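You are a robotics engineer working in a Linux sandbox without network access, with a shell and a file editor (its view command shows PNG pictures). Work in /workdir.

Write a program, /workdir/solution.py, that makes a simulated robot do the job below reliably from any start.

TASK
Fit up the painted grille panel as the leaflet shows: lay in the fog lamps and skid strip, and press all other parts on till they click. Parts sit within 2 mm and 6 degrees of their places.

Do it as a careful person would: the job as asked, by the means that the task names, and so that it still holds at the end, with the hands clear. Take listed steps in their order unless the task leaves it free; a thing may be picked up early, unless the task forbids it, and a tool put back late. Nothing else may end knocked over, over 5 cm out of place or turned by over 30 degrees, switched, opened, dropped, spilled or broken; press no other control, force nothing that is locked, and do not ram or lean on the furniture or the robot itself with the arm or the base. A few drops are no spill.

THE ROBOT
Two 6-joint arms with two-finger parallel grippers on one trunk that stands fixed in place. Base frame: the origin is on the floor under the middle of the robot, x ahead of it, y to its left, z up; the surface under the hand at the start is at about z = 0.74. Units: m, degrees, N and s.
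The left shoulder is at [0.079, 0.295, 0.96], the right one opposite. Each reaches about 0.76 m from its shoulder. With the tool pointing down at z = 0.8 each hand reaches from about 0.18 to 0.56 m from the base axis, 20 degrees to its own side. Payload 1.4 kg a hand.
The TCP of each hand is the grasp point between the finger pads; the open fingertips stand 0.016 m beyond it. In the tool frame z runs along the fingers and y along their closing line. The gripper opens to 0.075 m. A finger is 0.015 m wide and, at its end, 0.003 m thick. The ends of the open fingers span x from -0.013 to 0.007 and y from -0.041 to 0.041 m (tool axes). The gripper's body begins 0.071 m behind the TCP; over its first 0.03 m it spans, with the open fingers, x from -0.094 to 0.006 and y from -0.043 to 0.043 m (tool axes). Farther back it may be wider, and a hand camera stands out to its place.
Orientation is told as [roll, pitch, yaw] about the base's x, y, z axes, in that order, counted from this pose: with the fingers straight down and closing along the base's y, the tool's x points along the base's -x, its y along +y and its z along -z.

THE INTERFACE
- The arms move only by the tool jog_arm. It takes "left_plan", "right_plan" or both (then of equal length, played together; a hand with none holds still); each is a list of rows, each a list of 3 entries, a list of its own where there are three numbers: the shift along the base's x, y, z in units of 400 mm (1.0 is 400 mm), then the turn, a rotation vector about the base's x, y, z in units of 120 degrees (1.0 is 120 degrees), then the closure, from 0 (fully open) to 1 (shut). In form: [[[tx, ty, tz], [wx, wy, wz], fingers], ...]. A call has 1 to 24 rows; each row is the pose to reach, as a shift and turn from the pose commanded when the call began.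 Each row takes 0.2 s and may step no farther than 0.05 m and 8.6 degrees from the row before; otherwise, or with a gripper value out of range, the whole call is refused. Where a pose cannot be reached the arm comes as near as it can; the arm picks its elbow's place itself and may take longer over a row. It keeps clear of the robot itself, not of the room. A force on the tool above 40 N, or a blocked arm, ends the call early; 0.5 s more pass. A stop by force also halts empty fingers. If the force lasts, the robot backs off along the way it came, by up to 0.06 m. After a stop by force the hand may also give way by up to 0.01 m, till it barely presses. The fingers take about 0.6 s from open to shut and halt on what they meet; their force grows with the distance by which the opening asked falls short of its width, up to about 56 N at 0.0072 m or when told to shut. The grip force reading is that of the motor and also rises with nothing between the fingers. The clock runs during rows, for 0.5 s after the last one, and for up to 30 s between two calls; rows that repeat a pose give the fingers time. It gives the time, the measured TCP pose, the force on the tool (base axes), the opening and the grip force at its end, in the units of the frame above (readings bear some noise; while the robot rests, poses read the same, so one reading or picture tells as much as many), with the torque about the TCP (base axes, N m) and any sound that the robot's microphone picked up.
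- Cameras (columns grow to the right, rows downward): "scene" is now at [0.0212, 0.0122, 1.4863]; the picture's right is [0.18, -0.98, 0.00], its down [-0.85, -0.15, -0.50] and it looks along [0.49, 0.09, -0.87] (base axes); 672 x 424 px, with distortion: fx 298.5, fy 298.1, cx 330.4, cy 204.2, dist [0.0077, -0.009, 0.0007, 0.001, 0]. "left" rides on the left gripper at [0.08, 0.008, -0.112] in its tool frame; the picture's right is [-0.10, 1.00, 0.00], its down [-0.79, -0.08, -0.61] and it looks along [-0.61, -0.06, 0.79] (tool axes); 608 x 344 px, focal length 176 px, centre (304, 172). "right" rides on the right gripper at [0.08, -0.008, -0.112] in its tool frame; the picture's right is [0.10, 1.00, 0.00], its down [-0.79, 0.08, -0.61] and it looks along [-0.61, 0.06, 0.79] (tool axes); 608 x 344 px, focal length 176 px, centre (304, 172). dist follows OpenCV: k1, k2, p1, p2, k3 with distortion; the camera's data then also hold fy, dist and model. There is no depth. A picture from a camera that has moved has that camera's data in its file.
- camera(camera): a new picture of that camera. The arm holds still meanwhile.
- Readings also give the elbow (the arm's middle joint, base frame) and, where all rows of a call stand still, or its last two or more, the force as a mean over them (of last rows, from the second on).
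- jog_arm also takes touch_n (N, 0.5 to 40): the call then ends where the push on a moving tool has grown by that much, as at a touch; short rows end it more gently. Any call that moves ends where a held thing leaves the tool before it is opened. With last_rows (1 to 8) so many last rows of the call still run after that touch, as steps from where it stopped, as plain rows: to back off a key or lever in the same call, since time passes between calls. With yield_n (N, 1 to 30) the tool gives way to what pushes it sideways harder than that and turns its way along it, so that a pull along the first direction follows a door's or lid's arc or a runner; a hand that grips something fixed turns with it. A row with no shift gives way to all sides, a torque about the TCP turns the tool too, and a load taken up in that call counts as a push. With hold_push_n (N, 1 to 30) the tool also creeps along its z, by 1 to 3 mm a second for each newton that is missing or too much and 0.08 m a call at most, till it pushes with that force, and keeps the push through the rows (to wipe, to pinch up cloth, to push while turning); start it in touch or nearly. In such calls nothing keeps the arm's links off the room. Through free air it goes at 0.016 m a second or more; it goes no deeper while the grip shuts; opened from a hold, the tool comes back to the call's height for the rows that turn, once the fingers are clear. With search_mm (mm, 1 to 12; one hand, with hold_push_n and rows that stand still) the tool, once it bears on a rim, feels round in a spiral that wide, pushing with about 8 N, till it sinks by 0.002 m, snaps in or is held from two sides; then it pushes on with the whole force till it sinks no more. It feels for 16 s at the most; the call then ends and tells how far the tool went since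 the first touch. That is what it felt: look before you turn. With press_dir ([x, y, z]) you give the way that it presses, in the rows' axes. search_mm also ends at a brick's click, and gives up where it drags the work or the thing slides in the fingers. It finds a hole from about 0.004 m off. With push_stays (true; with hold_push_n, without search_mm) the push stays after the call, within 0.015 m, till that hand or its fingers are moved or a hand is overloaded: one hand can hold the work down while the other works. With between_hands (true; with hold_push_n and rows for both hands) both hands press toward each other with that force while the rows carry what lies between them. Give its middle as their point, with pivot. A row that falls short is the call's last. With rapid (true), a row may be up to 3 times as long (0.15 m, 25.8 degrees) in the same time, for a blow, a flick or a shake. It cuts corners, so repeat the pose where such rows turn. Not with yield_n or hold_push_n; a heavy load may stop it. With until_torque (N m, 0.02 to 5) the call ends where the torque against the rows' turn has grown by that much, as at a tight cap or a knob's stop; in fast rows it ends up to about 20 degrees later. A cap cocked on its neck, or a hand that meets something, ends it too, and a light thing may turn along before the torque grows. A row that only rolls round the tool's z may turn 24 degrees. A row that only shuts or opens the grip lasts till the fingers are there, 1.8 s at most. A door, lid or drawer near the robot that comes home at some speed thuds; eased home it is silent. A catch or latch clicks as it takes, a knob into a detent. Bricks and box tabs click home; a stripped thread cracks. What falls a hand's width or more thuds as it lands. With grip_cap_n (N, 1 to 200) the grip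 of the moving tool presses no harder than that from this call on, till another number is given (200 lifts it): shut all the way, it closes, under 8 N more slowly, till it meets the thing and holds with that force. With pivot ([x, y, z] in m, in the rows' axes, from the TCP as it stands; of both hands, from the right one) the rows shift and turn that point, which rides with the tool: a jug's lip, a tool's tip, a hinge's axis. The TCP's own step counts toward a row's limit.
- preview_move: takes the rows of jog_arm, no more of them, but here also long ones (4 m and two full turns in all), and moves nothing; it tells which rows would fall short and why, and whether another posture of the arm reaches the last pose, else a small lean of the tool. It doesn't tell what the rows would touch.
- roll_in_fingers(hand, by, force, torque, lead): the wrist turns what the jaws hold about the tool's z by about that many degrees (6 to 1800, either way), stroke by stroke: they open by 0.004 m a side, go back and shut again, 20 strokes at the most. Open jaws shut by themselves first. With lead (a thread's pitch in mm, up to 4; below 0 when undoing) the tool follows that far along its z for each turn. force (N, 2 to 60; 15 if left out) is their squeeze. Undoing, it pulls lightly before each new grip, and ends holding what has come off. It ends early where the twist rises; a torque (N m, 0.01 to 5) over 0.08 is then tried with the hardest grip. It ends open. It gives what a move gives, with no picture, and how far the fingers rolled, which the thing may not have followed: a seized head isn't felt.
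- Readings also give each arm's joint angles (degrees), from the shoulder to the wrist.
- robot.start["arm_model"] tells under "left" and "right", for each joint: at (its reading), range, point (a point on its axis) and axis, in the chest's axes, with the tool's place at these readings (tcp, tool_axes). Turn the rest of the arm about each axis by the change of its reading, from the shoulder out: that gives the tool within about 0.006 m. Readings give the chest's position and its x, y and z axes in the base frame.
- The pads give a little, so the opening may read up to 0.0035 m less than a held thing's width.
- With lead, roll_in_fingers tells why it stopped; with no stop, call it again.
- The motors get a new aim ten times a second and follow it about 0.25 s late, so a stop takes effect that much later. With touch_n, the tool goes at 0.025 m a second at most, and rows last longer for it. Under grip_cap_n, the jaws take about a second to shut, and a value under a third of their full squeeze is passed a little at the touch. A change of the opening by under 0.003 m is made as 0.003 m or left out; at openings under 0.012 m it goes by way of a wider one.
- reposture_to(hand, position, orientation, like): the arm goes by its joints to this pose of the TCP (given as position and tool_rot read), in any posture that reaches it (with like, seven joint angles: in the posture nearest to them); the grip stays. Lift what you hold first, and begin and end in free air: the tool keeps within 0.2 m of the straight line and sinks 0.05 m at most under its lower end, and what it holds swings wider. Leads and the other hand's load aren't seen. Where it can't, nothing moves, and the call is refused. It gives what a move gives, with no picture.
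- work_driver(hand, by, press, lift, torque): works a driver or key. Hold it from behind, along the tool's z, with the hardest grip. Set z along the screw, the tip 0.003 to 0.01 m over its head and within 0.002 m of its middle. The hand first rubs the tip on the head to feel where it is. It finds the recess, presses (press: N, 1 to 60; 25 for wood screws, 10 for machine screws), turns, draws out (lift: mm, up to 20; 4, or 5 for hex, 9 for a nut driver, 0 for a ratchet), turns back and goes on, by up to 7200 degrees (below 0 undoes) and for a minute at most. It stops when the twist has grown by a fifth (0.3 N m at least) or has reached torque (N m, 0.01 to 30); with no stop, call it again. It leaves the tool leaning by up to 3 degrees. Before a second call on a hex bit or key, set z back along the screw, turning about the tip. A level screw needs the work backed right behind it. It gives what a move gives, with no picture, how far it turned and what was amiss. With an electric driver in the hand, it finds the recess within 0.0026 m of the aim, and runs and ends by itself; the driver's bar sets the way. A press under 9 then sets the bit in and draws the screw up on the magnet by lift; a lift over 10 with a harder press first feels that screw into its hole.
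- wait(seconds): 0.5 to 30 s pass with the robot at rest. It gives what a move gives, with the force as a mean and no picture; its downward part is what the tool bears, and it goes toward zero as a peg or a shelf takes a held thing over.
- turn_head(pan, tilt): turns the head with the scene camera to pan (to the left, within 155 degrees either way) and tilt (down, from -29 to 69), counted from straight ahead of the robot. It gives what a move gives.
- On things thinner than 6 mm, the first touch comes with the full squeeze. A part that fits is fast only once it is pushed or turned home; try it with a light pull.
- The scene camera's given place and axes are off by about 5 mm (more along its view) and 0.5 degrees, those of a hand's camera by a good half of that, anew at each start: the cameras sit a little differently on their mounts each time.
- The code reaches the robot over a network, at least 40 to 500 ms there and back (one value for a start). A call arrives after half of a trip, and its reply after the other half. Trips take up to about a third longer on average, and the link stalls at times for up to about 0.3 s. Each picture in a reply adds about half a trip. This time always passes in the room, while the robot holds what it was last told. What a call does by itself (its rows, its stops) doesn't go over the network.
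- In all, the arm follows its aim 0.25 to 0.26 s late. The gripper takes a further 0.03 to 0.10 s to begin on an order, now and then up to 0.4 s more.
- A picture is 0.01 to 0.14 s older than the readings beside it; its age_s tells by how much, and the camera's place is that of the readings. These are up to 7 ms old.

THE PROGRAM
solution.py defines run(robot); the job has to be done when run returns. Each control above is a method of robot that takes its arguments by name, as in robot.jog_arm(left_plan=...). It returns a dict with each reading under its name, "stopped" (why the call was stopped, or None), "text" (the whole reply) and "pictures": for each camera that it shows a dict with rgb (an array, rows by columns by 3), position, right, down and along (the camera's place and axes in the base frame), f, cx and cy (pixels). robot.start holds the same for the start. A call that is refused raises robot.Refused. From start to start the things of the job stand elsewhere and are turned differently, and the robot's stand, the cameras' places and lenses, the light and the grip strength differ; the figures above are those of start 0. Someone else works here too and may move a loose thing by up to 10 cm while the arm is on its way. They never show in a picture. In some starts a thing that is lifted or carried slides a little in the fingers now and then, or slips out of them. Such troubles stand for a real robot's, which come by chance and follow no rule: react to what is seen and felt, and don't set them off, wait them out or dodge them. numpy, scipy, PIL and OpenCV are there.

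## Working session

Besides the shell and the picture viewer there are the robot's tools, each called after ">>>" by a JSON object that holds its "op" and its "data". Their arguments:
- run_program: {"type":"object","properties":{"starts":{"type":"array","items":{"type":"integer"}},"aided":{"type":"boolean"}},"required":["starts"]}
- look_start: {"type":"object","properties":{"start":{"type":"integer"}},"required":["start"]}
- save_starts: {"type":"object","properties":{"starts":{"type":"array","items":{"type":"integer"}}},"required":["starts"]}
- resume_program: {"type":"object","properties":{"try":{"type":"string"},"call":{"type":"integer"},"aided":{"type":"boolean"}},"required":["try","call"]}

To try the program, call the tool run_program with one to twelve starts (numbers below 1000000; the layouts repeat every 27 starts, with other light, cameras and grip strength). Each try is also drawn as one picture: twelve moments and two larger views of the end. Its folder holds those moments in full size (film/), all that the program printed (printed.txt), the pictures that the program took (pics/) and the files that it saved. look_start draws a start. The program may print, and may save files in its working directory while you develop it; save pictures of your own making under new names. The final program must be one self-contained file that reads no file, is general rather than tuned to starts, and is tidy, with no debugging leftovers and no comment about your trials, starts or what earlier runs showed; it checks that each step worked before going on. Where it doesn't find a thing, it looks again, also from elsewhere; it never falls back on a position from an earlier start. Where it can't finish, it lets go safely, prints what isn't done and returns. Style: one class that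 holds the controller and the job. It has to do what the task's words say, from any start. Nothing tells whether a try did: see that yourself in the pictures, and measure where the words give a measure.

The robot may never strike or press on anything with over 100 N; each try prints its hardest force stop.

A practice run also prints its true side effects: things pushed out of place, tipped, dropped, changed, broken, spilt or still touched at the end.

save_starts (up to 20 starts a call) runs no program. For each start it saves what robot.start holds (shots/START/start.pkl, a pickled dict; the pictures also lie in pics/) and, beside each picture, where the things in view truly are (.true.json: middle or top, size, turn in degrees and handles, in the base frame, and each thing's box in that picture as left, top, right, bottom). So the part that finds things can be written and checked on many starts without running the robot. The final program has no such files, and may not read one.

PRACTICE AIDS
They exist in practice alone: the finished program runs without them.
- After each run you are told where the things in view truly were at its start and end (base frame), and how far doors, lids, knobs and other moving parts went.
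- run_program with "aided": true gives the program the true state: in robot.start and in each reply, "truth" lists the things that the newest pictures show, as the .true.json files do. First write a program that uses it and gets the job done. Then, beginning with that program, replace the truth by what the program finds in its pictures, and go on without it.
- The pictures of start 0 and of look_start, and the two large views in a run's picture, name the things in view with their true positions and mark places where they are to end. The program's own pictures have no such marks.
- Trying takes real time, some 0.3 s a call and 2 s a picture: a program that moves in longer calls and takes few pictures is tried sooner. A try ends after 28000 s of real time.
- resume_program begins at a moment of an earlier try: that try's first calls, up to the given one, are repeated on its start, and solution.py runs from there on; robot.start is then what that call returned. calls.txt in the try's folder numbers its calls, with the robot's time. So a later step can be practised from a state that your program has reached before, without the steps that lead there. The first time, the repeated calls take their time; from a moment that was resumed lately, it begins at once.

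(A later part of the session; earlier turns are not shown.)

```bash
cd /workdir && cat src/a_core.py src/b_shapes.py
```

```text
"""Fits up the grille panel: finds each part, takes it, sets it in its place and presses it home."""
import re
from copy import deepcopy
from types import SimpleNamespace

import cv2
import numpy as np
from scipy.optimize import linear_sum_assignment
from scipy.spatial import ConvexHull
from scipy.spatial.transform import Rotation

MM = 0.001
DEG = np.pi / 180
TABLE_Z = 0.74
PANEL_Z = 0.774


# Poses are 4 x 4 matrices; most helpers also take stacks of them.

def shift(x=0.0, y=0.0, z=0.0):
    offset = np.stack(np.broadcast_arrays(x, y, z), -1)
    pose = np.tile(np.eye(4), offset.shape[:-1] + (1, 1))
    pose[..., :3, 3] = offset
    return pose


def turn(axis, angle):
    i, j = {"x": (1, 2), "y": (2, 0), "z": (0, 1)}[axis]
    pose = np.tile(np.eye(4), np.shape(angle) + (1, 1))
    pose[..., i, i] = pose[..., j, j] = np.cos(angle)
    pose[..., j, i] = np.sin(angle)
    pose[..., i, j] = -np.sin(angle)
    return pose


def to_pose(vector):
    """Pose from a shift and a rotation vector."""
    vector = np.asarray(vector, float)
    pose = shift(vector[..., 0], vector[..., 1], vector[..., 2])
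    pose[..., :3, :3] = Rotation.from_rotvec(vector[..., 3:]).as_matrix()
    return pose


def to_vector(pose):
    return np.concatenate([pose[..., :3, 3], Rotation.from_matrix(pose[..., :3, :3]).as_rotvec()], -1)


def inverse(pose):
    return np.linalg.inv(pose)


def apply(pose, points):
    points = np.asarray(points, float)
    if points.ndim == 1:
        return pose[..., :3, :3] @ points + pose[..., :3, 3]
    return points @ np.swapaxes(pose[..., :3, :3], -1, -2) + pose[..., None, :3, 3]


def norm(vectors):
    return np.linalg.norm(vectors, axis=-1)


def difference(pose, origin):
    """The shift and the rotation vector that lead from one pose to another."""
    return np.concatenate([(pose - origin)[..., :3, 3], to_vector(pose @ inverse(origin))[..., 3:]], -1)


# The arm. Joints: azimuth, shoulder, elbow, wrist pitch, wrist swing, roll.

SHOULDER = {"left": shift(0.06, 0.3, 0.96), "right": shift(0.06, -0.3, 0.96)}
FINGERS_DOWN = turn("y", np.pi)
WRIST_TO_TOOL = shift(-0.044, 0, -0.1663) @ FINGERS_DOWN
SHOULDER_OFFSET, UPPER_ARM, FOREARM, FOREARM_BEND, WRIST_LINK = 0.02, 0.264, 0.25224, 13.76 * DEG, 0.074
JOINT_LOW = np.array([-140, -60, 27, -86, -80, -117]) * DEG
JOINT_HIGH = np.array([140, 115, 165, 86, 80, 117]) * DEG
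FRICTION = np.array([0.17, 0.33, 0.26, 0.15, 0.19, 0.16]) * DEG
STIFFNESS = np.array([80, 80, 80, 10, 10, 10])


def forward(joints):
    """Tool pose in the shoulder's frame."""
    azimuth, shoulder, elbow, pitch, swing, roll = np.moveaxis(joints, -1, 0)
    return (turn("z", azimuth) @ shift(x=SHOULDER_OFFSET) @ turn("y", shoulder) @ shift(z=UPPER_ARM)
            @ turn("y", elbow - FOREARM_BEND) @ shift(z=FOREARM) @ turn("y", pitch + FOREARM_BEND - np.pi)
            @ shift(z=-WRIST_LINK) @ turn("x", swing) @ turn("z", roll) @ WRIST_TO_TOOL)


def backward(pose):
    """Joint angles for a tool pose in the shoulder's frame; the elbow is straight if it is too far."""
    wrist = pose @ inverse(WRIST_TO_TOOL)
    azimuth = np.arctan2(wrist[..., 1, 3], wrist[..., 0, 3])
    wrist = turn("z", -azimuth) @ wrist
    lean = np.arctan2(wrist[..., 0, 2], wrist[..., 2, 2])
    swing = -np.arcsin(np.clip(wrist[..., 1, 2], -1, 1))
    roll = np.arctan2(wrist[..., 1, 0], wrist[..., 1, 1])
    out = wrist[..., 0, 3] + WRIST_LINK * np.sin(lean) - SHOULDER_OFFSET
    up = wrist[..., 2, 3] + WRIST_LINK * np.cos(lean)
    bend = np.arccos(np.clip((out**2 + up**2 - UPPER_ARM**2 - FOREARM**2) / (2 * UPPER_ARM * FOREARM), -1, 1))
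    shoulder = np.arctan2(out, up) - np.arctan2(FOREARM * np.sin(bend), UPPER_ARM + FOREARM * np.cos(bend))
    elbow = bend + FOREARM_BEND
    return np.stack([azimuth, shoulder, elbow, lean + np.pi - shoulder - elbow, swing, roll], -1)


def limited(joints):
    """Joint angles brought within their limits. An elbow that is too straight bends without lowering the hand."""
    bending = np.maximum(JOINT_LOW[2] - joints[..., 2:3], 0)
    return np.clip(joints + bending * [0, -0.49, 1, -0.51, 0, 0], JOINT_LOW, JOINT_HIGH)


def yielding(joints, point=(0, 0, 0.015)):
    """How far each joint gives for a newton that pushes a point of the tool along x, along y and up."""
    places = apply(forward(joints[..., None, :] + 1e-5 * np.eye(7, 6)), point).swapaxes(-1, -2)
    return (places[..., :6] - places[..., 6:]) / 1e-5 / STIFFNESS


# What is estimated for each arm: how it differs from its readings, and the pose of the part it deals with.

OFFSETS, BASE, MOUNT, GIVE, LOCAL, PART = (slice(6 * k, 6 * k + 6) for k in range(6))
LOCAL_SIGMA = np.array([0.09, 0.07, 0.09, 0.17, 0.15, 0.2]) * DEG
GIVE_MEAN = np.array([0.13, 0.045, 0.045, 0.4, 0.17, 0.09]) * DEG
STATE_SIGMA = np.concatenate([np.array([1, 2, 2, 3.5, 1.5, 3.5]) * DEG, [16 * MM, 9 * MM, 9 * MM], [0.7 * DEG] * 3,
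                              [2 * MM, 2.5 * MM, 3.5 * MM], [0.35 * DEG] * 3, 0.6 * GIVE_MEAN, LOCAL_SIGMA, [MM] * 6])


def true_joints(arm, states, joints):
    """Joint angles for their readings, with offsets, sag under gravity and play in the gears."""
    _, shoulder, elbow, pitch, _, _ = np.moveaxis(joints, -1, 0)
    upper, fore = UPPER_ARM * np.sin(shoulder), FOREARM * np.sin(shoulder + elbow - FOREARM_BEND)
    hand = apply(forward(joints * [0, 1, 1, 1, 1, 1]), [-0.025, 0, -0.09])
    at_wrist = 6.2 * WRIST_LINK * np.sin(shoulder + elbow + pitch)
    at_wrist += 6.9 * (hand[..., 0] - SHOULDER_OFFSET - upper - fore)
    at_elbow = at_wrist + 20.3 * fore
    loads = np.stack(np.broadcast_arrays(arm.play, at_elbow + 32.6 * upper, at_elbow, at_wrist,
                                         -np.tanh(hand[..., 1] / 0.007), 0), -1)
    actual = joints + states[..., OFFSETS] + states[..., LOCAL] + states[..., GIVE] * loads
    actual[..., 3] += states[..., GIVE][..., 5] * np.tanh(at_wrist / 0.1)
    return actual


def true_tool(arm, states, joints):
    return SHOULDER[arm.name] @ to_pose(states[..., BASE]) @ forward(true_joints(arm, states, joints))


def joints_for(arm, poses):
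    """The joint readings at which the tool truly has these poses in the room."""
    joints = wanted = backward(inverse(SHOULDER[arm.name] @ to_pose(arm.belief.mean[BASE])) @ poses)
    for _ in range(2):
        joints = joints + wanted - true_joints(arm, arm.belief.mean, joints)
    return joints


def new_belief(sigma):
    return SimpleNamespace(mean=np.zeros(len(sigma)), cov=np.diag(np.square(sigma)))


def loosen(belief, block, sigma, keep=0.0):
    """Keeps only a share of what is known about a block of the state and adds new doubt."""
    belief.mean[block] *= keep
    belief.cov[block] *= keep
    belief.cov[:, block] *= keep
    belief.cov[block, block] += np.diag(np.square(sigma))


def root_of(belief):
    return np.linalg.cholesky(belief.cov + 1e-14 * np.eye(len(belief.mean)))


def adjust(belief, misfit, sigma, start=None, outlier=np.inf, shared=0.0):
    """The belief after learning that misfit(state) is zero, within sigma and an error shared by all entries."""
    root, size = root_of(belief), len(belief.mean)
    place = np.append(np.zeros(size) if start is None else np.linalg.solve(root, start - belief.mean), 0)
    for _ in range(3):
        state = belief.mean + root @ place[:size]
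        values = misfit(np.vstack([state, state + 1e-3 * root.T]))
        slopes = np.vstack([(values[1:] - values[0]) / 1e-3, np.full(values.shape[1], shared)])
        errors = values[0] + shared * place[size]
        weighted = slopes / np.square(sigma) / (1 + (errors / outlier) ** 2) ** 2
        information = weighted @ slopes.T + np.eye(size + 1)
        place -= np.linalg.solve(information, weighted @ errors + place)
    return SimpleNamespace(mean=belief.mean + root @ place[:size], surprise=norm(place),
                           cov=root @ inverse(information)[:size, :size] @ root.T)


def nudged(pose, about, vector):
    """A pose after a small shift and a turn about a point."""
    return shift(*about) @ to_pose(vector) @ shift(*-about) @ pose


# Shapes are unions of convex solids of one colour each, given in millimetres.

WOOD, BLACK, BLUE, GREY, WHITE, CHROME = range(6)
PALETTE = np.array([[200, 150, 80], [25, 25, 28], [75, 145, 190], [145, 145, 148], [225, 225, 225], [140, 140, 140.0]])


def prism(outline, low, high):
    return np.array([(x, y, z) for x, y in outline for z in (low, high)], float)


def oblong(length, width, x=0.0, y=0.0, corner=0.0):
    angles = (np.arange(4)[:, None] + np.linspace(0, 1, 4 if corner else 1)) * np.pi / 2
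    centres = np.array([[1, 1], [-1, 1], [-1, -1], [1, -1]]) * [length / 2 - corner, width / 2 - corner] + [x, y]
    return (centres[:, None] + corner * np.stack([np.cos(angles), np.sin(angles)], -1)).reshape(-1, 2)


def circle(diameter, x=0.0, y=0.0):
    angles = np.arange(24) * 15 * DEG
    return 0.5035 * diameter * np.stack([np.cos(angles), np.sin(angles)], -1) + [x, y]


def opening(outline, level=0.0):
    """A hole, as the dark patch that it makes in a face."""
    return prism(outline, level, level + 0.05), BLACK


def make_shape(traced, plain=()):
    """Face planes of all solids, and sample points along the edges of those that are traced in pictures."""
    planes, samples, corners = [], [], []
    for index, (points, colour) in enumerate([*traced, *plain]):
        hull = ConvexHull(np.asarray(points) * MM)
        planes.append(np.unique(hull.equations.round(7), axis=0))
        corners.append(hull.points[hull.vertices])
        for face, side in np.argwhere(hull.neighbors > np.arange(len(hull.neighbors))[:, None]):
            normals = hull.equations[[face, hull.neighbors[face, side]], :3]
            first, last = hull.points[np.delete(hull.simplices[face], side)]
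            if index < len(traced) and normals[0] @ normals[1] < 0.9999 and norm(last - first) > 0.3 * MM:
                count = int(np.ceil(norm(last - first) / (3 * MM)))
                step = (last - first) / count
                samples += [[*(first + (k + 0.5) * step), *step, *normals.ravel(), colour] for k in range(count)]
    samples, points = np.reshape(samples, (-1, 13)), np.vstack(corners)
    centre = (points.min(0) + points.max(0)) / 2
    return SimpleNamespace(planes=np.vstack(planes), starts=np.cumsum([0] + [len(p) for p in planes[:-1]]),
                           colours=np.array([colour for _, colour in [*traced, *plain]]), solids=corners,
                           corners=points, centre=centre, radius=norm(points - centre).max(),
                           points=samples[:, :3], steps=samples[:, 3:6], faces=samples[:, 6:12].reshape(-1, 2, 3),
                           paint=samples[:, 12].astype(int))


def make_finger(sections, side):
    """Each section: z, back x, front x, inner y and outer y, counted from the gripping face."""
    rings = [[(back, side * inner, z), (front, side * inner, z),
              (front, side * outer, z), (back, side * (inner + 1), z)]
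             for z, back, front, inner, outer in sections]
    pieces = [(a + b, BLACK) for a, b in zip(rings, rings[1:])]
    return make_shape(pieces[:-1], pieces[-1:])


FINGER_SECTIONS = [(16.9, -5, 5.9, 0.15, 2.7), (5, -15.9, 6.3, 0.15, 4.5), (-10.8, -29.9, 6.5, 1, 7.2),
                   (-46.3, -58.9, 6.3, 2.6, 22.3), (-66, -72, 6.3, 3, 30)]
FINGERS = {side: make_finger(FINGER_SECTIONS, side) for side in (1, -1)}
PALM = make_shape([], [(prism(oblong(104, 104, -42), -170, -62), BLACK)])

PANEL_OUTLINE = [(-206, -105), (206, -105), (240, -20), (240, 97), (232, 105), (-232, 105), (-240, 97), (-240, -20)]
PANEL_HOLES = [[(-83.9, -21.85), (83.9, -21.85), (137.3, 93.3), (-137.3, 93.3)], oblong(300.8, 24.8, 0, -82),
               circle(48.4, -186, 6), circle(48.4, 186, 6), oblong(62.2, 10, -188, 72), oblong(62.2, 10, 188, 72),
               circle(17.3, -124, -30), circle(17.3, 124, -30), oblong(36.3, 16.4, -60, -44),
               oblong(20.2, 16.4, 0, -44), circle(22.4, 60, -44)]
RIM_LEVEL = -0.7  # the rounded rims show a little below the panel's top
PANEL_CLAMPS = [(prism(oblong(length, width, x, 110), -34, top), GREY)
                for x in (-175, 175) for length, width, top in ((50, 20, -22), (32, 20, 3), (10, 10, 9))]
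PANEL = make_shape([opening(hole, RIM_LEVEL) for hole in PANEL_HOLES],
                   [(prism(PANEL_OUTLINE, -34, RIM_LEVEL), BLUE)] + PANEL_CLAMPS)


def round_solid(*levels):
    """A turned body from (diameter, height) pairs."""
    return np.array([(x, y, z) for diameter, z in levels for x, y in circle(diameter)])


def make_ring():
    points = round_solid((57, 0), (57, 17.5), (43, 17.5), (43, 14), (48.5, 0)).reshape(5, -1, 3)
    return make_shape([(points[:, [k - 1, k]].reshape(-1, 3), BLACK) for k in range(points.shape[1])])


def make_slat(length):
    top = np.vstack([prism(oblong(length, 11), 12, 12.5), prism(oblong(length - 3, 8), 13, 14)])
    return make_shape([(top, CHROME)], [(prism(oblong(length - 0.1, 10.9), 0, 12), WOOD)])


def make_plug(stub, sunk, head, height):
    """A painted cap on a stub. Its wall mirrors what is round it."""
    return make_shape([(prism(circle(stub), 0, sunk), BLACK),
                       (round_solid((head - 1, height - 1.8), (head - 4, height)), BLUE)],
                      [(prism(circle(head - 1.1), sunk, height - 1.8), WOOD)])


def make_kind(name, shape, seats, width, sunk, stub, length=0, clicks=True, spots=(0,), tilts=(0,), falls=(), lean=0):
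    """A kind of part. Its origin is the middle of its underside, and x runs along it.

    seats: the places of its origin on the panel; width: across the jaws; sunk: how much of it the fingers must
    leave free; stub: how far it goes in; length: none for round parts; spots: where along x it may be pressed;
    tilts: the ways it lies on the table, turned about x; falls: the same once it has been knocked over;
    lean: how far it may lean about x as it goes in.
    """
    return SimpleNamespace(name=name, shape=shape, seats=[shift(*np.multiply(seat, MM)) for seat in seats],
                           width=width * MM, sunk=sunk * MM, stub=stub * MM, length=length * MM,
                           clicks=clicks, spots=np.multiply(spots, MM), height=shape.corners[:, 2].max(),
                           tilts=np.multiply(tilts, DEG), falls=np.multiply(falls, DEG),
                           leans=turn("x", np.arange(-lean, lean + 1, 4) * DEG),
                           turns=turn("z", np.arange(0, 360, 180 if length else 15) * DEG))


RIVET_PLACES = (-120, -40, 40, 120)
SLATS = [make_kind(name + " chrome slat", make_slat(162 + 26 * k), [(0, 28 * k - 6, -2)], 12, 4, 7, 162 + 26 * k,
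                   spots=range(-60, 61, 15), lean=28)
         for k, name in enumerate(["shortest", "short", "long", "longest"])]
FOG_LAMP = make_kind("fog lamp", make_shape(
    [(prism(circle(48), 0, 27), BLACK)],
    [(prism(circle(42), 27, 27.5), CHROME), (round_solid((31, 28), (24, 36)), WHITE)]),
    [(-186, 6, -16), (186, 6, -16)], 48, 16, 16, clicks=False)
LAMP_RING = make_kind("lamp ring", make_ring(), [(-186, 6, 0), (186, 6, 0)], 57, 3, 12)
RUNNING_LAMP = make_kind("running lamp", make_shape(
    [(prism(oblong(61, 9), 0, 8), BLACK), (prism(oblong(72, 16, corner=4), 7.5, 16), BLACK),
     (prism(oblong(68, 12, corner=3), 16, 19), WHITE)]), [(-188, 72, -8), (188, 72, -8)], 16, 8, 8, 72, falls=(78,))
SENSOR = make_kind("parking sensor", make_plug(16.4, 12, 21.6, 21), [(-124, -30, -12), (124, -30, -12)], 22, 12, 12,
                   falls=(77, 180))
TOWING_COVER = make_kind("towing eye cover", make_plug(21.4, 8, 30.6, 17), [(60, -44, -8)], 31, 8, 8)
FRONT_CAMERA = make_kind("front camera", make_shape(
    [(prism(oblong(19.6, 15.4), 0, 11), BLACK), (prism(oblong(26, 22, corner=2), 11, 21.2), GREY)],
    [(round_solid((13, 21), (13, 24), (4, 27)), CHROME)]),
    [(0, -44, -11)], 22, 11, 11, 26, tilts=(90, 73.5), falls=(0, 158))
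RADAR_COVER = make_kind("radar cover", make_shape(
    [(prism(oblong(35.4, 15.4), 0, 8), BLACK), (prism(oblong(45.6, 23.4, corner=3), 8.3, 15), BLACK),
     (np.vstack([prism(oblong(44, 22, corner=3), 15, 15.3), prism(oblong(40, 18), 15, 17)]), CHROME)]),
    [(-60, -44, -8)], 24, 8, 8, 46)
SKID_STRIP = make_kind("skid strip", make_shape(
    [(prism(oblong(300, 24), 0, 12), GREY)] + [opening(circle(7.5, x), 12) for x in RIVET_PLACES]),
    [(0, -82, -3)], 24, 3, 3, 300, clicks=False)
RIVET = make_kind("push rivet", make_shape(
    [(round_solid((4.6, 0), (6.3, 1), (6.3, 20)), BLACK),
     (round_solid((15.7, 19.3), (15.7, 25.3), (12.5, 27), (7, 28)), BLACK)]),
    [(x, -82, -10.5) for x in RIVET_PLACES], 16, 19, 19.5, tilts=(75,), falls=(180,))
LEAFLET = [*SLATS[::-1], FOG_LAMP, LAMP_RING, RUNNING_LAMP, SENSOR, TOWING_COVER, FRONT_CAMERA, RADAR_COVER,
           SKID_STRIP, RIVET]
BLOCK = make_kind("block", make_shape([(prism(oblong(90, 90), 0, 22), WOOD)]), [], 90, 0, 0, 90)
```

```bash
cd /workdir && cat src/d_plan.py
```

```text
# Planning. The room is a map of heights; a plan is one carry, with one hand and one grip.

MAP_CELL, MAP_CORNER, MAP_SIZE = 1.5 * MM, np.array([0.0, -0.9]), (700, 1200)
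MAP_POINTS = np.dstack([*(np.indices(MAP_SIZE).T * MAP_CELL + MAP_CORNER).T, np.full(MAP_SIZE, TABLE_Z)])
PLATFORM = make_shape([], [(prism(oblong(344, 896), 800, 875), BLACK)])
PLATFORM_LOW, PLATFORM_HIGH = np.array([-1, -0.44, 0.8]), np.array([0.166, 0.44, 0.875])
FINGER_LENGTH = FINGER_SECTIONS[0][0] * MM
PAD = np.array([0.5, 0, 13]) * MM
PADS_DOWN = FINGERS_DOWN @ shift(*-PAD)
WIDEST, LONGEST_REACH = 0.075, 0.76
HEADROOM = 4 * MM  # that the gripper's body keeps over everything but the bare table
STOPOVER_COST = 25


def finger_points(gap):
    """Points on the outside of both fingers, in the tool's frame."""
    sections = np.array(FINGER_SECTIONS)[::-1]
    levels = [16.9, 12, 5, -3, -11, -20, -32, -46, -66]
    back, front, inner, outer = (np.interp(levels, sections[:, 0], column) for column in sections.T[1:])
    around = [(front, inner), (front, outer), ((front + back) / 2, 0.8 * outer), (back, inner + 2.5)]
    half = min(gap, WIDEST) / 2 / MM
    return np.vstack([np.column_stack([x, side * (y + half), levels]) for side in (1, -1) for x, y in around]) * MM


def fingertips(gap):
    return finger_points(gap)[::9]


def hand_points():
    """Points on the gripper's body, the wrist and the hand camera, in the tool's frame."""
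    profile = [(6, -101), (6, -71), (-25, -71), (-55, -71), (-84, -44), (-100, -56), (-110, -72), (-104, -101)]
    body = [(x, y, z) for x, z in profile for y in np.linspace(-43, 43, 5)]
    wrist = prism(circle(70, -44)[::3], -135, -175)
    camera = prism([(x, y) for x in (-13, 0, 13) for y in (-16, 0, 16)], -22, 0)
    return np.vstack([body, wrist, apply(shift(80, 0, -112) @ turn("y", -38 * DEG), camera)]) * MM


HAND_POINTS = hand_points()
SIGHT_LINE = np.linspace([0.08, 0, -0.112], PAD, 13)[:-1]


def whole_hand(gap):
    return np.vstack([finger_points(gap), HAND_POINTS])


def backed_off(tool, height):
    """A tool pose raised in the plane of its fingers, so that slanting ones pass what lies beside them."""
    up = [0, 0, 1] - tool[2, 1] * tool[:3, 1]
    return shift(*up * height / up[2]) @ tool


def platform_gap(points):
    return np.maximum(points - PLATFORM_HIGH, PLATFORM_LOW - points).max(-1).min(-1)


def map_cells(points):
    cells = np.clip((points[..., :2] - MAP_CORNER) / MAP_CELL + 0.5, 0, np.subtract(MAP_SIZE, 1)).astype(np.int32)
    return cells[..., 0], cells[..., 1]


def grown(mask, radius):
    return cv2.distanceTransform(np.uint8(~mask), cv2.DIST_L2, 3) * MAP_CELL <= radius


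def make_room(bodies, ground, table, failures):
    """The heights of some bodies (fine), the same with the table and a margin (coarse), and the poses that failed."""
    heights = ground.copy()
    solids = [apply(pose, solid) for shape, pose in bodies for solid in shape.solids]
    for solid in sorted(solids, key=lambda corners: corners[:, 2].max()):
        cv2.fillConvexPoly(heights, cv2.convexHull(np.column_stack(map_cells(solid)[::-1])), solid[:, 2].max())
    coarse = np.maximum(cv2.dilate(heights, np.ones((17, 17), np.uint8)), TABLE_Z - HEADROOM)
    return SimpleNamespace(fine=heights, coarse=coarse, table=table, failures=failures,
                           random=np.random.default_rng(len(failures)))


def clearance(heights, points):
    return (points[..., 2] - heights[map_cells(points)]).min(-1)


def lowest(pose, points):
    return apply(pose, points)[..., 2].min(-1)


def heading(vectors):
    return np.arctan2(vectors[..., 1], vectors[..., 0])


def reach_to(points):
    return np.min([norm(points[..., :2] - shoulder[:2, 3]) for shoulder in SHOULDER.values()], 0)


def lying(kind, x, y, yaw, tilt):
    """Pose of a part on the table, with its middle over x and y."""
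    rest = turn("x", tilt) @ shift(z=-kind.height / 2)
    return shift(x, y, TABLE_Z - lowest(rest, kind.shape.corners)) @ turn("z", yaw) @ rest


def pose_costs(arm, room, tools, widths):
    """How awkward it is to bring the tool down into each of these poses; infinite where it cannot be done."""
    costs, widths = np.full(len(tools), np.inf), np.broadcast_to(widths, len(tools))
    chosen = np.flatnonzero(tools[:, 2, 2] < -0.45)
    for rise in (0.04, -0.012, 0):
        joints = joints_for(arm, shift(z=rise) @ tools[chosen])
        slack = np.minimum(joints - JOINT_LOW, JOINT_HIGH - joints) / DEG
        chosen, joints, slack = (values[slack.min(1) > 3] for values in (chosen, joints, slack))
    tools, read = tools[chosen], SHOULDER[arm.name] @ forward(joints)
    lean = np.arccos(np.minimum(-tools[:, 2, 2], 1)) / DEG
    cost = (lean / 15) ** 2 + np.maximum(lean - 38, 0) + 120 * np.abs(tools[:, 2, 1])
    cost += (np.maximum(60 - joints[:, 2] / DEG, 0) / 7) ** 2 + 0.5 * np.maximum(10 - slack.min(1), 0)
    headroom = clearance(room.coarse, apply(tools, HAND_POINTS)) / MM
    cost += np.where(headroom < HEADROOM / MM, np.inf, np.maximum(15 - headroom, 0))
    cost += 12 * (clearance(room.fine, apply(tools, SIGHT_LINE)) < 3 * MM)
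    for width in np.unique(widths[chosen]):
        same = widths[chosen] == width
        points = np.vstack([whole_hand(width + 10 * MM), SIGHT_LINE])
        gap = np.minimum(platform_gap(apply(tools[same], points)) + 3 * MM,
                         platform_gap(apply(read[same], points))) / MM
        cost[same] += np.interp(gap, [2, 9, 30], [110, 32, 0], left=np.inf)
        for spare, penalty in ((-2, 90), (2, 150), (7, 30), (13, 10), (22, 3)):
            points = apply(tools[same], finger_points(width + spare * MM))
            cost[same] += penalty * (clearance(room.fine, points) < 0.5 * MM)
        cost[same] += np.where(lowest(tools[same], fingertips(width)) < TABLE_Z + 0.5 * MM, np.inf, 0)
    for name, failed in room.failures:
        alike = np.exp(-(norm((tools - failed)[:, :3, 0]) / 0.4) ** 2) * (norm((tools - failed)[:, :2, 3]) < 0.025)
        cost += 30 * (name == arm.name) * alike
    costs[chosen] = cost
    return costs


def best_pose(arms, costs, tools):
    """The hand and the pose of least cost, from a row of costs for each arm."""
    hand, index = np.unravel_index(np.argmin(costs), np.shape(costs))
    if np.isinf(costs[hand][index]):
        raise RuntimeError("neither hand can get there")
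    return arms[hand], tools[index]


def plan_view(arms, room, spots, weights):
    """The hand and its pose whose camera shows the most of some spots on the table, from near and steeply above."""
    count, uniform = 1500, room.random.uniform
    tools = turn("z", uniform(-3, 3, count)) @ turn("y", uniform(-0.6, 0.3, count))
    tools = tools @ turn("x", uniform(-0.8, 0.8, count) ** 3) @ FINGERS_DOWN
    rays = unit(np.column_stack([uniform(-0.7, 0.7, count), uniform(-0.8, -0.3, count), np.ones(count)]))
    ahead = (tools @ arms[0].mount @ shift(*rays.T * uniform(0.15, 0.3, count)))[:, :3, 3]
    tools = shift(*(room.random.choice(spots, count, p=weights / weights.sum()) - ahead).T) @ tools
    tools = tools[clearance(np.maximum(room.coarse, PANEL_Z), apply(tools, finger_points(WIDEST))) > 0.02]
    costs = np.array([pose_costs(arm, room, tools, arm.gap) + 30 * arm.parked for arm in arms])
    for hand, index in np.argwhere(np.isfinite(costs)):
        camera = tools[index] @ arms[hand].mount
        across, down, depth = apply(inverse(camera), spots).T
        lines = camera[:3, 3] - spots
        between = spots[:, None] + lines[:, None] * np.linspace(0.15, 0.9, 12)[:, None] ** 2
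        shown = (np.abs(across) < 1.4 * depth) & (down > -0.9 * depth) & (down < -0.2 * depth)
        shown &= (clearance(room.fine, between) > 0) & (platform_gap(between) > 0.01)
        worth = np.clip(3 * unit(lines)[:, 2] - 1.7, 0, 1) * np.sqrt(0.17 / np.maximum(depth, 0.17))
        costs[hand, index] -= 300 * np.average(shown * worth, weights=weights)
    return best_pose(arms, costs, tools)


def plan_press(arms, room, part, opening):
    """The hand and its pose whose fingertips bear best on a part in its seat."""
    kind = part.kind
    hands = (turn("z", np.arange(0, 360, 15) * DEG)[:, None] @ turn("y", np.arange(-48, 13, 3) * DEG)).reshape(-1, 4, 4)
    hands = hands @ FINGERS_DOWN
    hands = hands @ shift(np.clip(hands[:, 2, 0] / 0.1, -1, 1) * 5 * MM, 0, -FINGER_LENGTH)
    tools = (part.pose @ shift(kind.spots, 0, kind.height)[:, None] @ hands).reshape(-1, 4, 4)
    costs = []
    for arm in arms:
        softness = np.square(yielding(joints_for(arm, tools))[:, 2]) @ STIFFNESS / MM
        costs.append(pose_costs(arm, room, shift(z=5 * MM) @ tools, opening) + 3 * arm.parked
                     + 8 * np.maximum(softness - 5, 0) + np.repeat(np.abs(kind.spots) / 0.018, len(hands)) ** 3)
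    return best_pose(arms, costs, tools)


def flat_grips(kind, tilt):
    """Tool poses in the part's frame, with the width between the jaws and a cost for each."""
    grips = []
    for across, width, cost in ((shift(), kind.width, 0), (turn("z", 90 * DEG), kind.length, 25 * (kind.length > 0.06)),
                                (turn("x", 90 * DEG), kind.height, 15), (turn("x", -90 * DEG), kind.height, 15)):
        for from_end in (0.025, 0.055, 0.085) if kind in SLATS else (kind.length / 2,):
            along = min(from_end - kind.length / 2, 0)
            for pitch in np.arange(-180, 180, 4) * DEG if 0 < width < WIDEST else ():
                hand = across @ turn("y", pitch) @ PADS_DOWN
                level = kind.sunk + 2.5 * MM - lowest(hand, fingertips(0))
                if across[2, 2] < 0.5:
                    level = kind.height / 2
                elif tilt or abs(pitch) > 45 * DEG:
                    level = kind.sunk + min(5 * MM if tilt < np.pi else MM, 0.35 * (kind.height - kind.sunk))
                if tilt or hand[2, 2] < -0.45 and across[2, 2] > 0.5:
                    grips.append((shift(along, 0, level) @ hand, width, cost + (along / 0.03) ** 2))
    return [np.array(column) for column in zip(*grips)]


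def leaning_hands(room, part, count):
    """Tool poses about the pads that mostly lean away from a shoulder, toward a part."""
    uniform = room.random.uniform
    bearings = room.random.choice([heading((part.pose - shoulder)[:, 3]) for shoulder in SHOULDER.values()], count)
    leans = uniform(max(4.7 * (reach_to(middle(part)) - part.kind.length / 2 - 0.58), -0.5), 1.05, count)
    rolls = uniform(-2.1, 2.1, count)
    return turn("z", bearings + uniform(-1.2, 1.2, count) ** 3) @ turn("y", -leans) @ turn("z", rolls) @ PADS_DOWN


def skew_grips(arms, room, part):
    """Grips that take a part by its edges. They only serve to fetch it from where no flat grip reaches."""
    kind, uniform, count = part.kind, room.random.uniform, 50000
    hands = leaning_hands(room, part, count)
    facing, slant = heading(hands[..., 1]) - 90 * DEG, np.arcsin(np.abs(hands[:, 2, 1]))
    twist = ((facing - heading(part.pose[:, 0]) + 45 * DEG) % (90 * DEG) - 45 * DEG) * bool(kind.length or part.tilt)
    sides = turn("z", facing - twist)
    if kind.length > 0.1:
        hands, twist = turn("z", -twist) @ hands, 0
    x, y, z = apply(inverse(sides) @ part.pose, kind.shape.corners[ConvexHull(kind.shape.corners).vertices]).T
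    walls = [y < y.min(0) + 1.6 * MM, y > y.max(0) - 1.6 * MM]
    foot, top = np.where(walls, z, 1).min(1).max(0), np.where(walls, z, 0).max(1).min(0)
    breadth = np.ptp(y, axis=0)
    widths = (breadth / np.cos(slant) + np.ptp(x, axis=0) * np.abs(twist) / 2).round(3)
    # The upper fingertip has to get below the top edge while the lower one stays above the table.
    tips = lowest(hands, fingertips(0))
    highest = top - breadth / 2 * np.tan(slant) - tips - 4 * MM
    level = np.maximum(np.minimum(highest - 3 * MM, (foot + top) / 2),
                       TABLE_Z + 0.5 * MM - tips + (widths / 2 + 3 * MM) * np.sin(slant))
    level += np.maximum(highest - level, 0) * uniform(0, 1, count)
    leeway = np.maximum(np.ptp(x, axis=0) / 2 - 0.01, 0) * bool(kind.length)
    along = uniform(-1, 1, count) * (leeway + 0.01)
    tools = sides @ shift(np.average(x, 0, walls[0]) + along, y.min(0) + breadth / 2, level) @ inverse(sides) @ hands
    extra = 40 + (twist * max(kind.length, 0.03) / (2.5 * MM)) ** 2 + (along / 0.03) ** 2
    extra += (np.maximum(np.abs(along) - leeway, 0) / (1.3 * MM)) ** 2
    extra += np.where(widths > WIDEST - 8 * MM, np.inf, 2 * np.maximum((level - highest) / MM + 3.5, 0) ** 2)
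    chosen = np.flatnonzero(extra < 400)
    costs = extra[chosen] + np.min([pose_costs(arm, room, tools[chosen], widths[chosen]) for arm in arms], 0)
    return [column[chosen[np.argsort(costs)[:10]]] for column in (inverse(part.pose) @ tools, widths, extra)]


def grip_costs(arms, room, grips, widths, poses, slant):
    """For each row of like poses of a part, each arm and each grip: the least cost, and the pose that has it.

    slant: how far the closing line of each grip may be from level, as a sine.
    """
    tools = poses[:, :, None] @ grips
    usable = np.abs(tools[..., 2, 1]) < slant
    costs = np.full((len(arms), *usable.shape), np.inf)
    costs[:, usable] = [pose_costs(arm, room, tools[usable], np.broadcast_to(widths, usable.shape)[usable])
                        for arm in arms]
    costs = costs.swapaxes(0, 1)
    return costs.min(2), poses[np.arange(len(poses))[:, None, None], costs.argmin(2)]


def trouble_to_grip(arms, room, part, poses):
    """How awkward the best flat grip on a part is, for each of some poses of it."""
    costs = grip_costs(arms, room, *flat_grips(part.kind, part.tilt)[:2], poses[:, None] @ part.kind.turns, 0.05)[0]
    return np.minimum(costs.min((1, 2)), 200) + 1000 * np.maximum(reach_to(poses[:, :3, 3]) - 0.62, 0)


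def ways_to_ease(arms, room, part):
    """Some shifts of a part, and how much easier each makes it to grip."""
    ways = turn("z", np.arange(120) * 3 * DEG)[:, :3, 0] * np.resize([0.018, 0.04, 0.07], (120, 1))
    trouble = trouble_to_grip(arms, room, part, shift(*np.vstack([ways, np.zeros(3)]).T) @ part.pose)
    return ways, trouble[-1] - trouble[:-1]


def ways_apart(block, parts):
    """Short shifts of the block, square to its sides, and how much room each makes for some parts."""
    ways = 0.03 * (block.pose @ turn("z", np.arange(4) * 90 * DEG))[:, :3, 0]
    return ways, 3 * ways @ sum(unit(middle(block) - middle(part)) for part in parts) / MM


def plan_shove(arms, room, part, ways, gains):
    """A hand and the poses of its shut fingers that slide a thing along the best of some ways, if any is worth it.

    A ring is hooked from inside.
    """
    kind, uniform, count = part.kind, room.random.uniform, 40000
    aims, corners = unit(ways), apply(part.pose, kind.shape.corners)
    swept = apply(part.pose, kind.shape.points) + np.multiply.outer(np.linspace(0.2, 1, 5), ways)[:, :, None]
    gains = gains - 3000 * ((room.fine > 0) | ~room.table)[map_cells(swept)].mean((0, 2))
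    if gains.max() <= 10:
        return None
    picks = room.random.choice(np.flatnonzero(gains > 10), count)
    backs = np.full(len(aims), -0.023) if kind is LAMP_RING else ((middle(part) - corners) @ aims.T).max(0)
    gaps, levels = uniform(0.011, 0.022, count), uniform(TABLE_Z + 6 * MM, corners[:, 2].max() - 3 * MM, count)
    places = middle(part) - aims[picks] * (backs[picks] + gaps)[:, None]
    starts = shift(*places.T[:2], levels) @ leaning_hands(room, part, count)
    touches = shift(*aims[picks].T * (gaps - 5 * MM)) @ starts
    routes = np.stack([starts, touches, shift(*ways[picks].T) @ touches], 1)
    # The fingers push best with their flat front, and low down.
    extra = 8 * norm(starts[:, :3, 0] - aims[picks]) + (2 * (levels - TABLE_Z) + gaps) / MM - gains[picks]
    costs = extra + np.array([sum(pose_costs(arm, room, routes[:, k], 0.0) for k in (0, 2)) / 5 for arm in arms])
    around = make_room(bodies_of([part]), room.fine, room.table, []).fine
    for index in np.argsort(costs.min(0))[:np.isfinite(costs.min(0)).sum()]:
        fingers = apply(routes[index], finger_points(3 * MM))
        if min(clearance(around, fingers[0]), *clearance(room.fine, fingers)) > 0:
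            return arms[costs[:, index].argmin()], routes[index]
    return None


def free_places(room, kind, tilt):
    """Some poses in which a part can be put down in between."""
    random = room.random
    x, y, yaw = random.uniform(0.23, 0.62, 4000), random.normal(0, 0.28, 4000), random.uniform(0, 7, 4000)
    poses = lying(kind, x, y, yaw, tilt)
    free = room.table & ~grown(room.fine > 0, 0.025)
    return poses[free[map_cells(apply(poses, kind.shape.points[::5]))].all(1)][:80]


def plan_carry(arms, room, part, seat, stopover=None):
    """The first carry of the easiest way to bring a part to a seat.

    stopover: whether the part is put down on the way; if this is left out, it is where that helps.
    A part that has been knocked over is first put down so that it comes to rest the right way up.
    """
    kind, fallen = part.kind, bool(part.fallen and part.tilt)
    leans = shift(z=-lowest(kind.leans, kind.shape.corners)) @ kind.leans
    lift = shift(z=(5 if part.tilt else 3) * MM)
    grips, widths, extra = flat_grips(kind, part.tilt)
    seating, seated = grip_costs(arms, room, grips, widths,
                                 lift @ seat @ (kind.turns[:, None] @ leans).reshape(1, -1, 4, 4), 1)
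    # The hand's camera should not see the panel edge-on.
    seating += 250 * np.maximum(0.3 - (seated @ grips)[..., 2, :3] @ unit(SIGHT_LINE[0] - PAD), 0)
    costs, poses = grip_costs(arms, room, grips, widths, part.pose @ kind.turns[None], 0.05)
    totals, ends = costs + extra + seating, inverse(lift) @ seated
    may_help = totals.min() > min(STOPOVER_COST + (seating + extra).min() + costs.min(), 80)
    if fallen or stopover or stopover is None and may_help:
        flat = len(grips)
        if (costs + extra).min() > 50:
            grips, widths, extra = map(np.concatenate, zip((grips, widths, extra), skew_grips(arms, room, part)))
        tilts = [part.tilt, *np.maximum(kind.tilts[:fallen], part.tilt - 80 * DEG)]
        places = np.vstack([[part.pose], *(free_places(room, kind, tilt) for tilt in tilts)])
        costs, poses = grip_costs(arms, room, grips, widths, places[:, None] @ kind.turns,
                                  0.05 + (np.arange(len(grips)) >= flat))
        detour = STOPOVER_COST + 15 * (norm((places - seat)[:, :2, 3]) + norm((places - part.pose)[:, :2, 3]))
        detour += 100 * fallen * np.isclose(places[:, 2, 2], part.pose[2, 2])
        # What it costs to end a carry at the seat (row 0) or at a place, with all that is still to do from there.
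        onward, ends = np.full(costs.shape, np.inf), poses.copy()
        onward[:1, :, :flat], ends[:1, :, :flat] = seating, inverse(lift) @ seated
        for _ in range(2):
            onward[1:] = (costs + (detour + (costs + extra + onward.min(0)).min((1, 2)))[:, None, None])[1:]
        totals = costs[0] + extra + onward
        totals[0] += 500 if fallen or stopover else 0
    goal, hand, grip = np.unravel_index(totals.argmin(), totals.shape)
    return SimpleNamespace(cost=totals.min(), reach=costs[0].min(), arm=arms[hand], part=part, grip=grips[grip],
                           width=widths[grip], approach=inverse(part.pose) @ poses[0, hand, grip] @ grips[grip],
                           end=ends[goal, hand, grip], seat=None if goal else seat)
```

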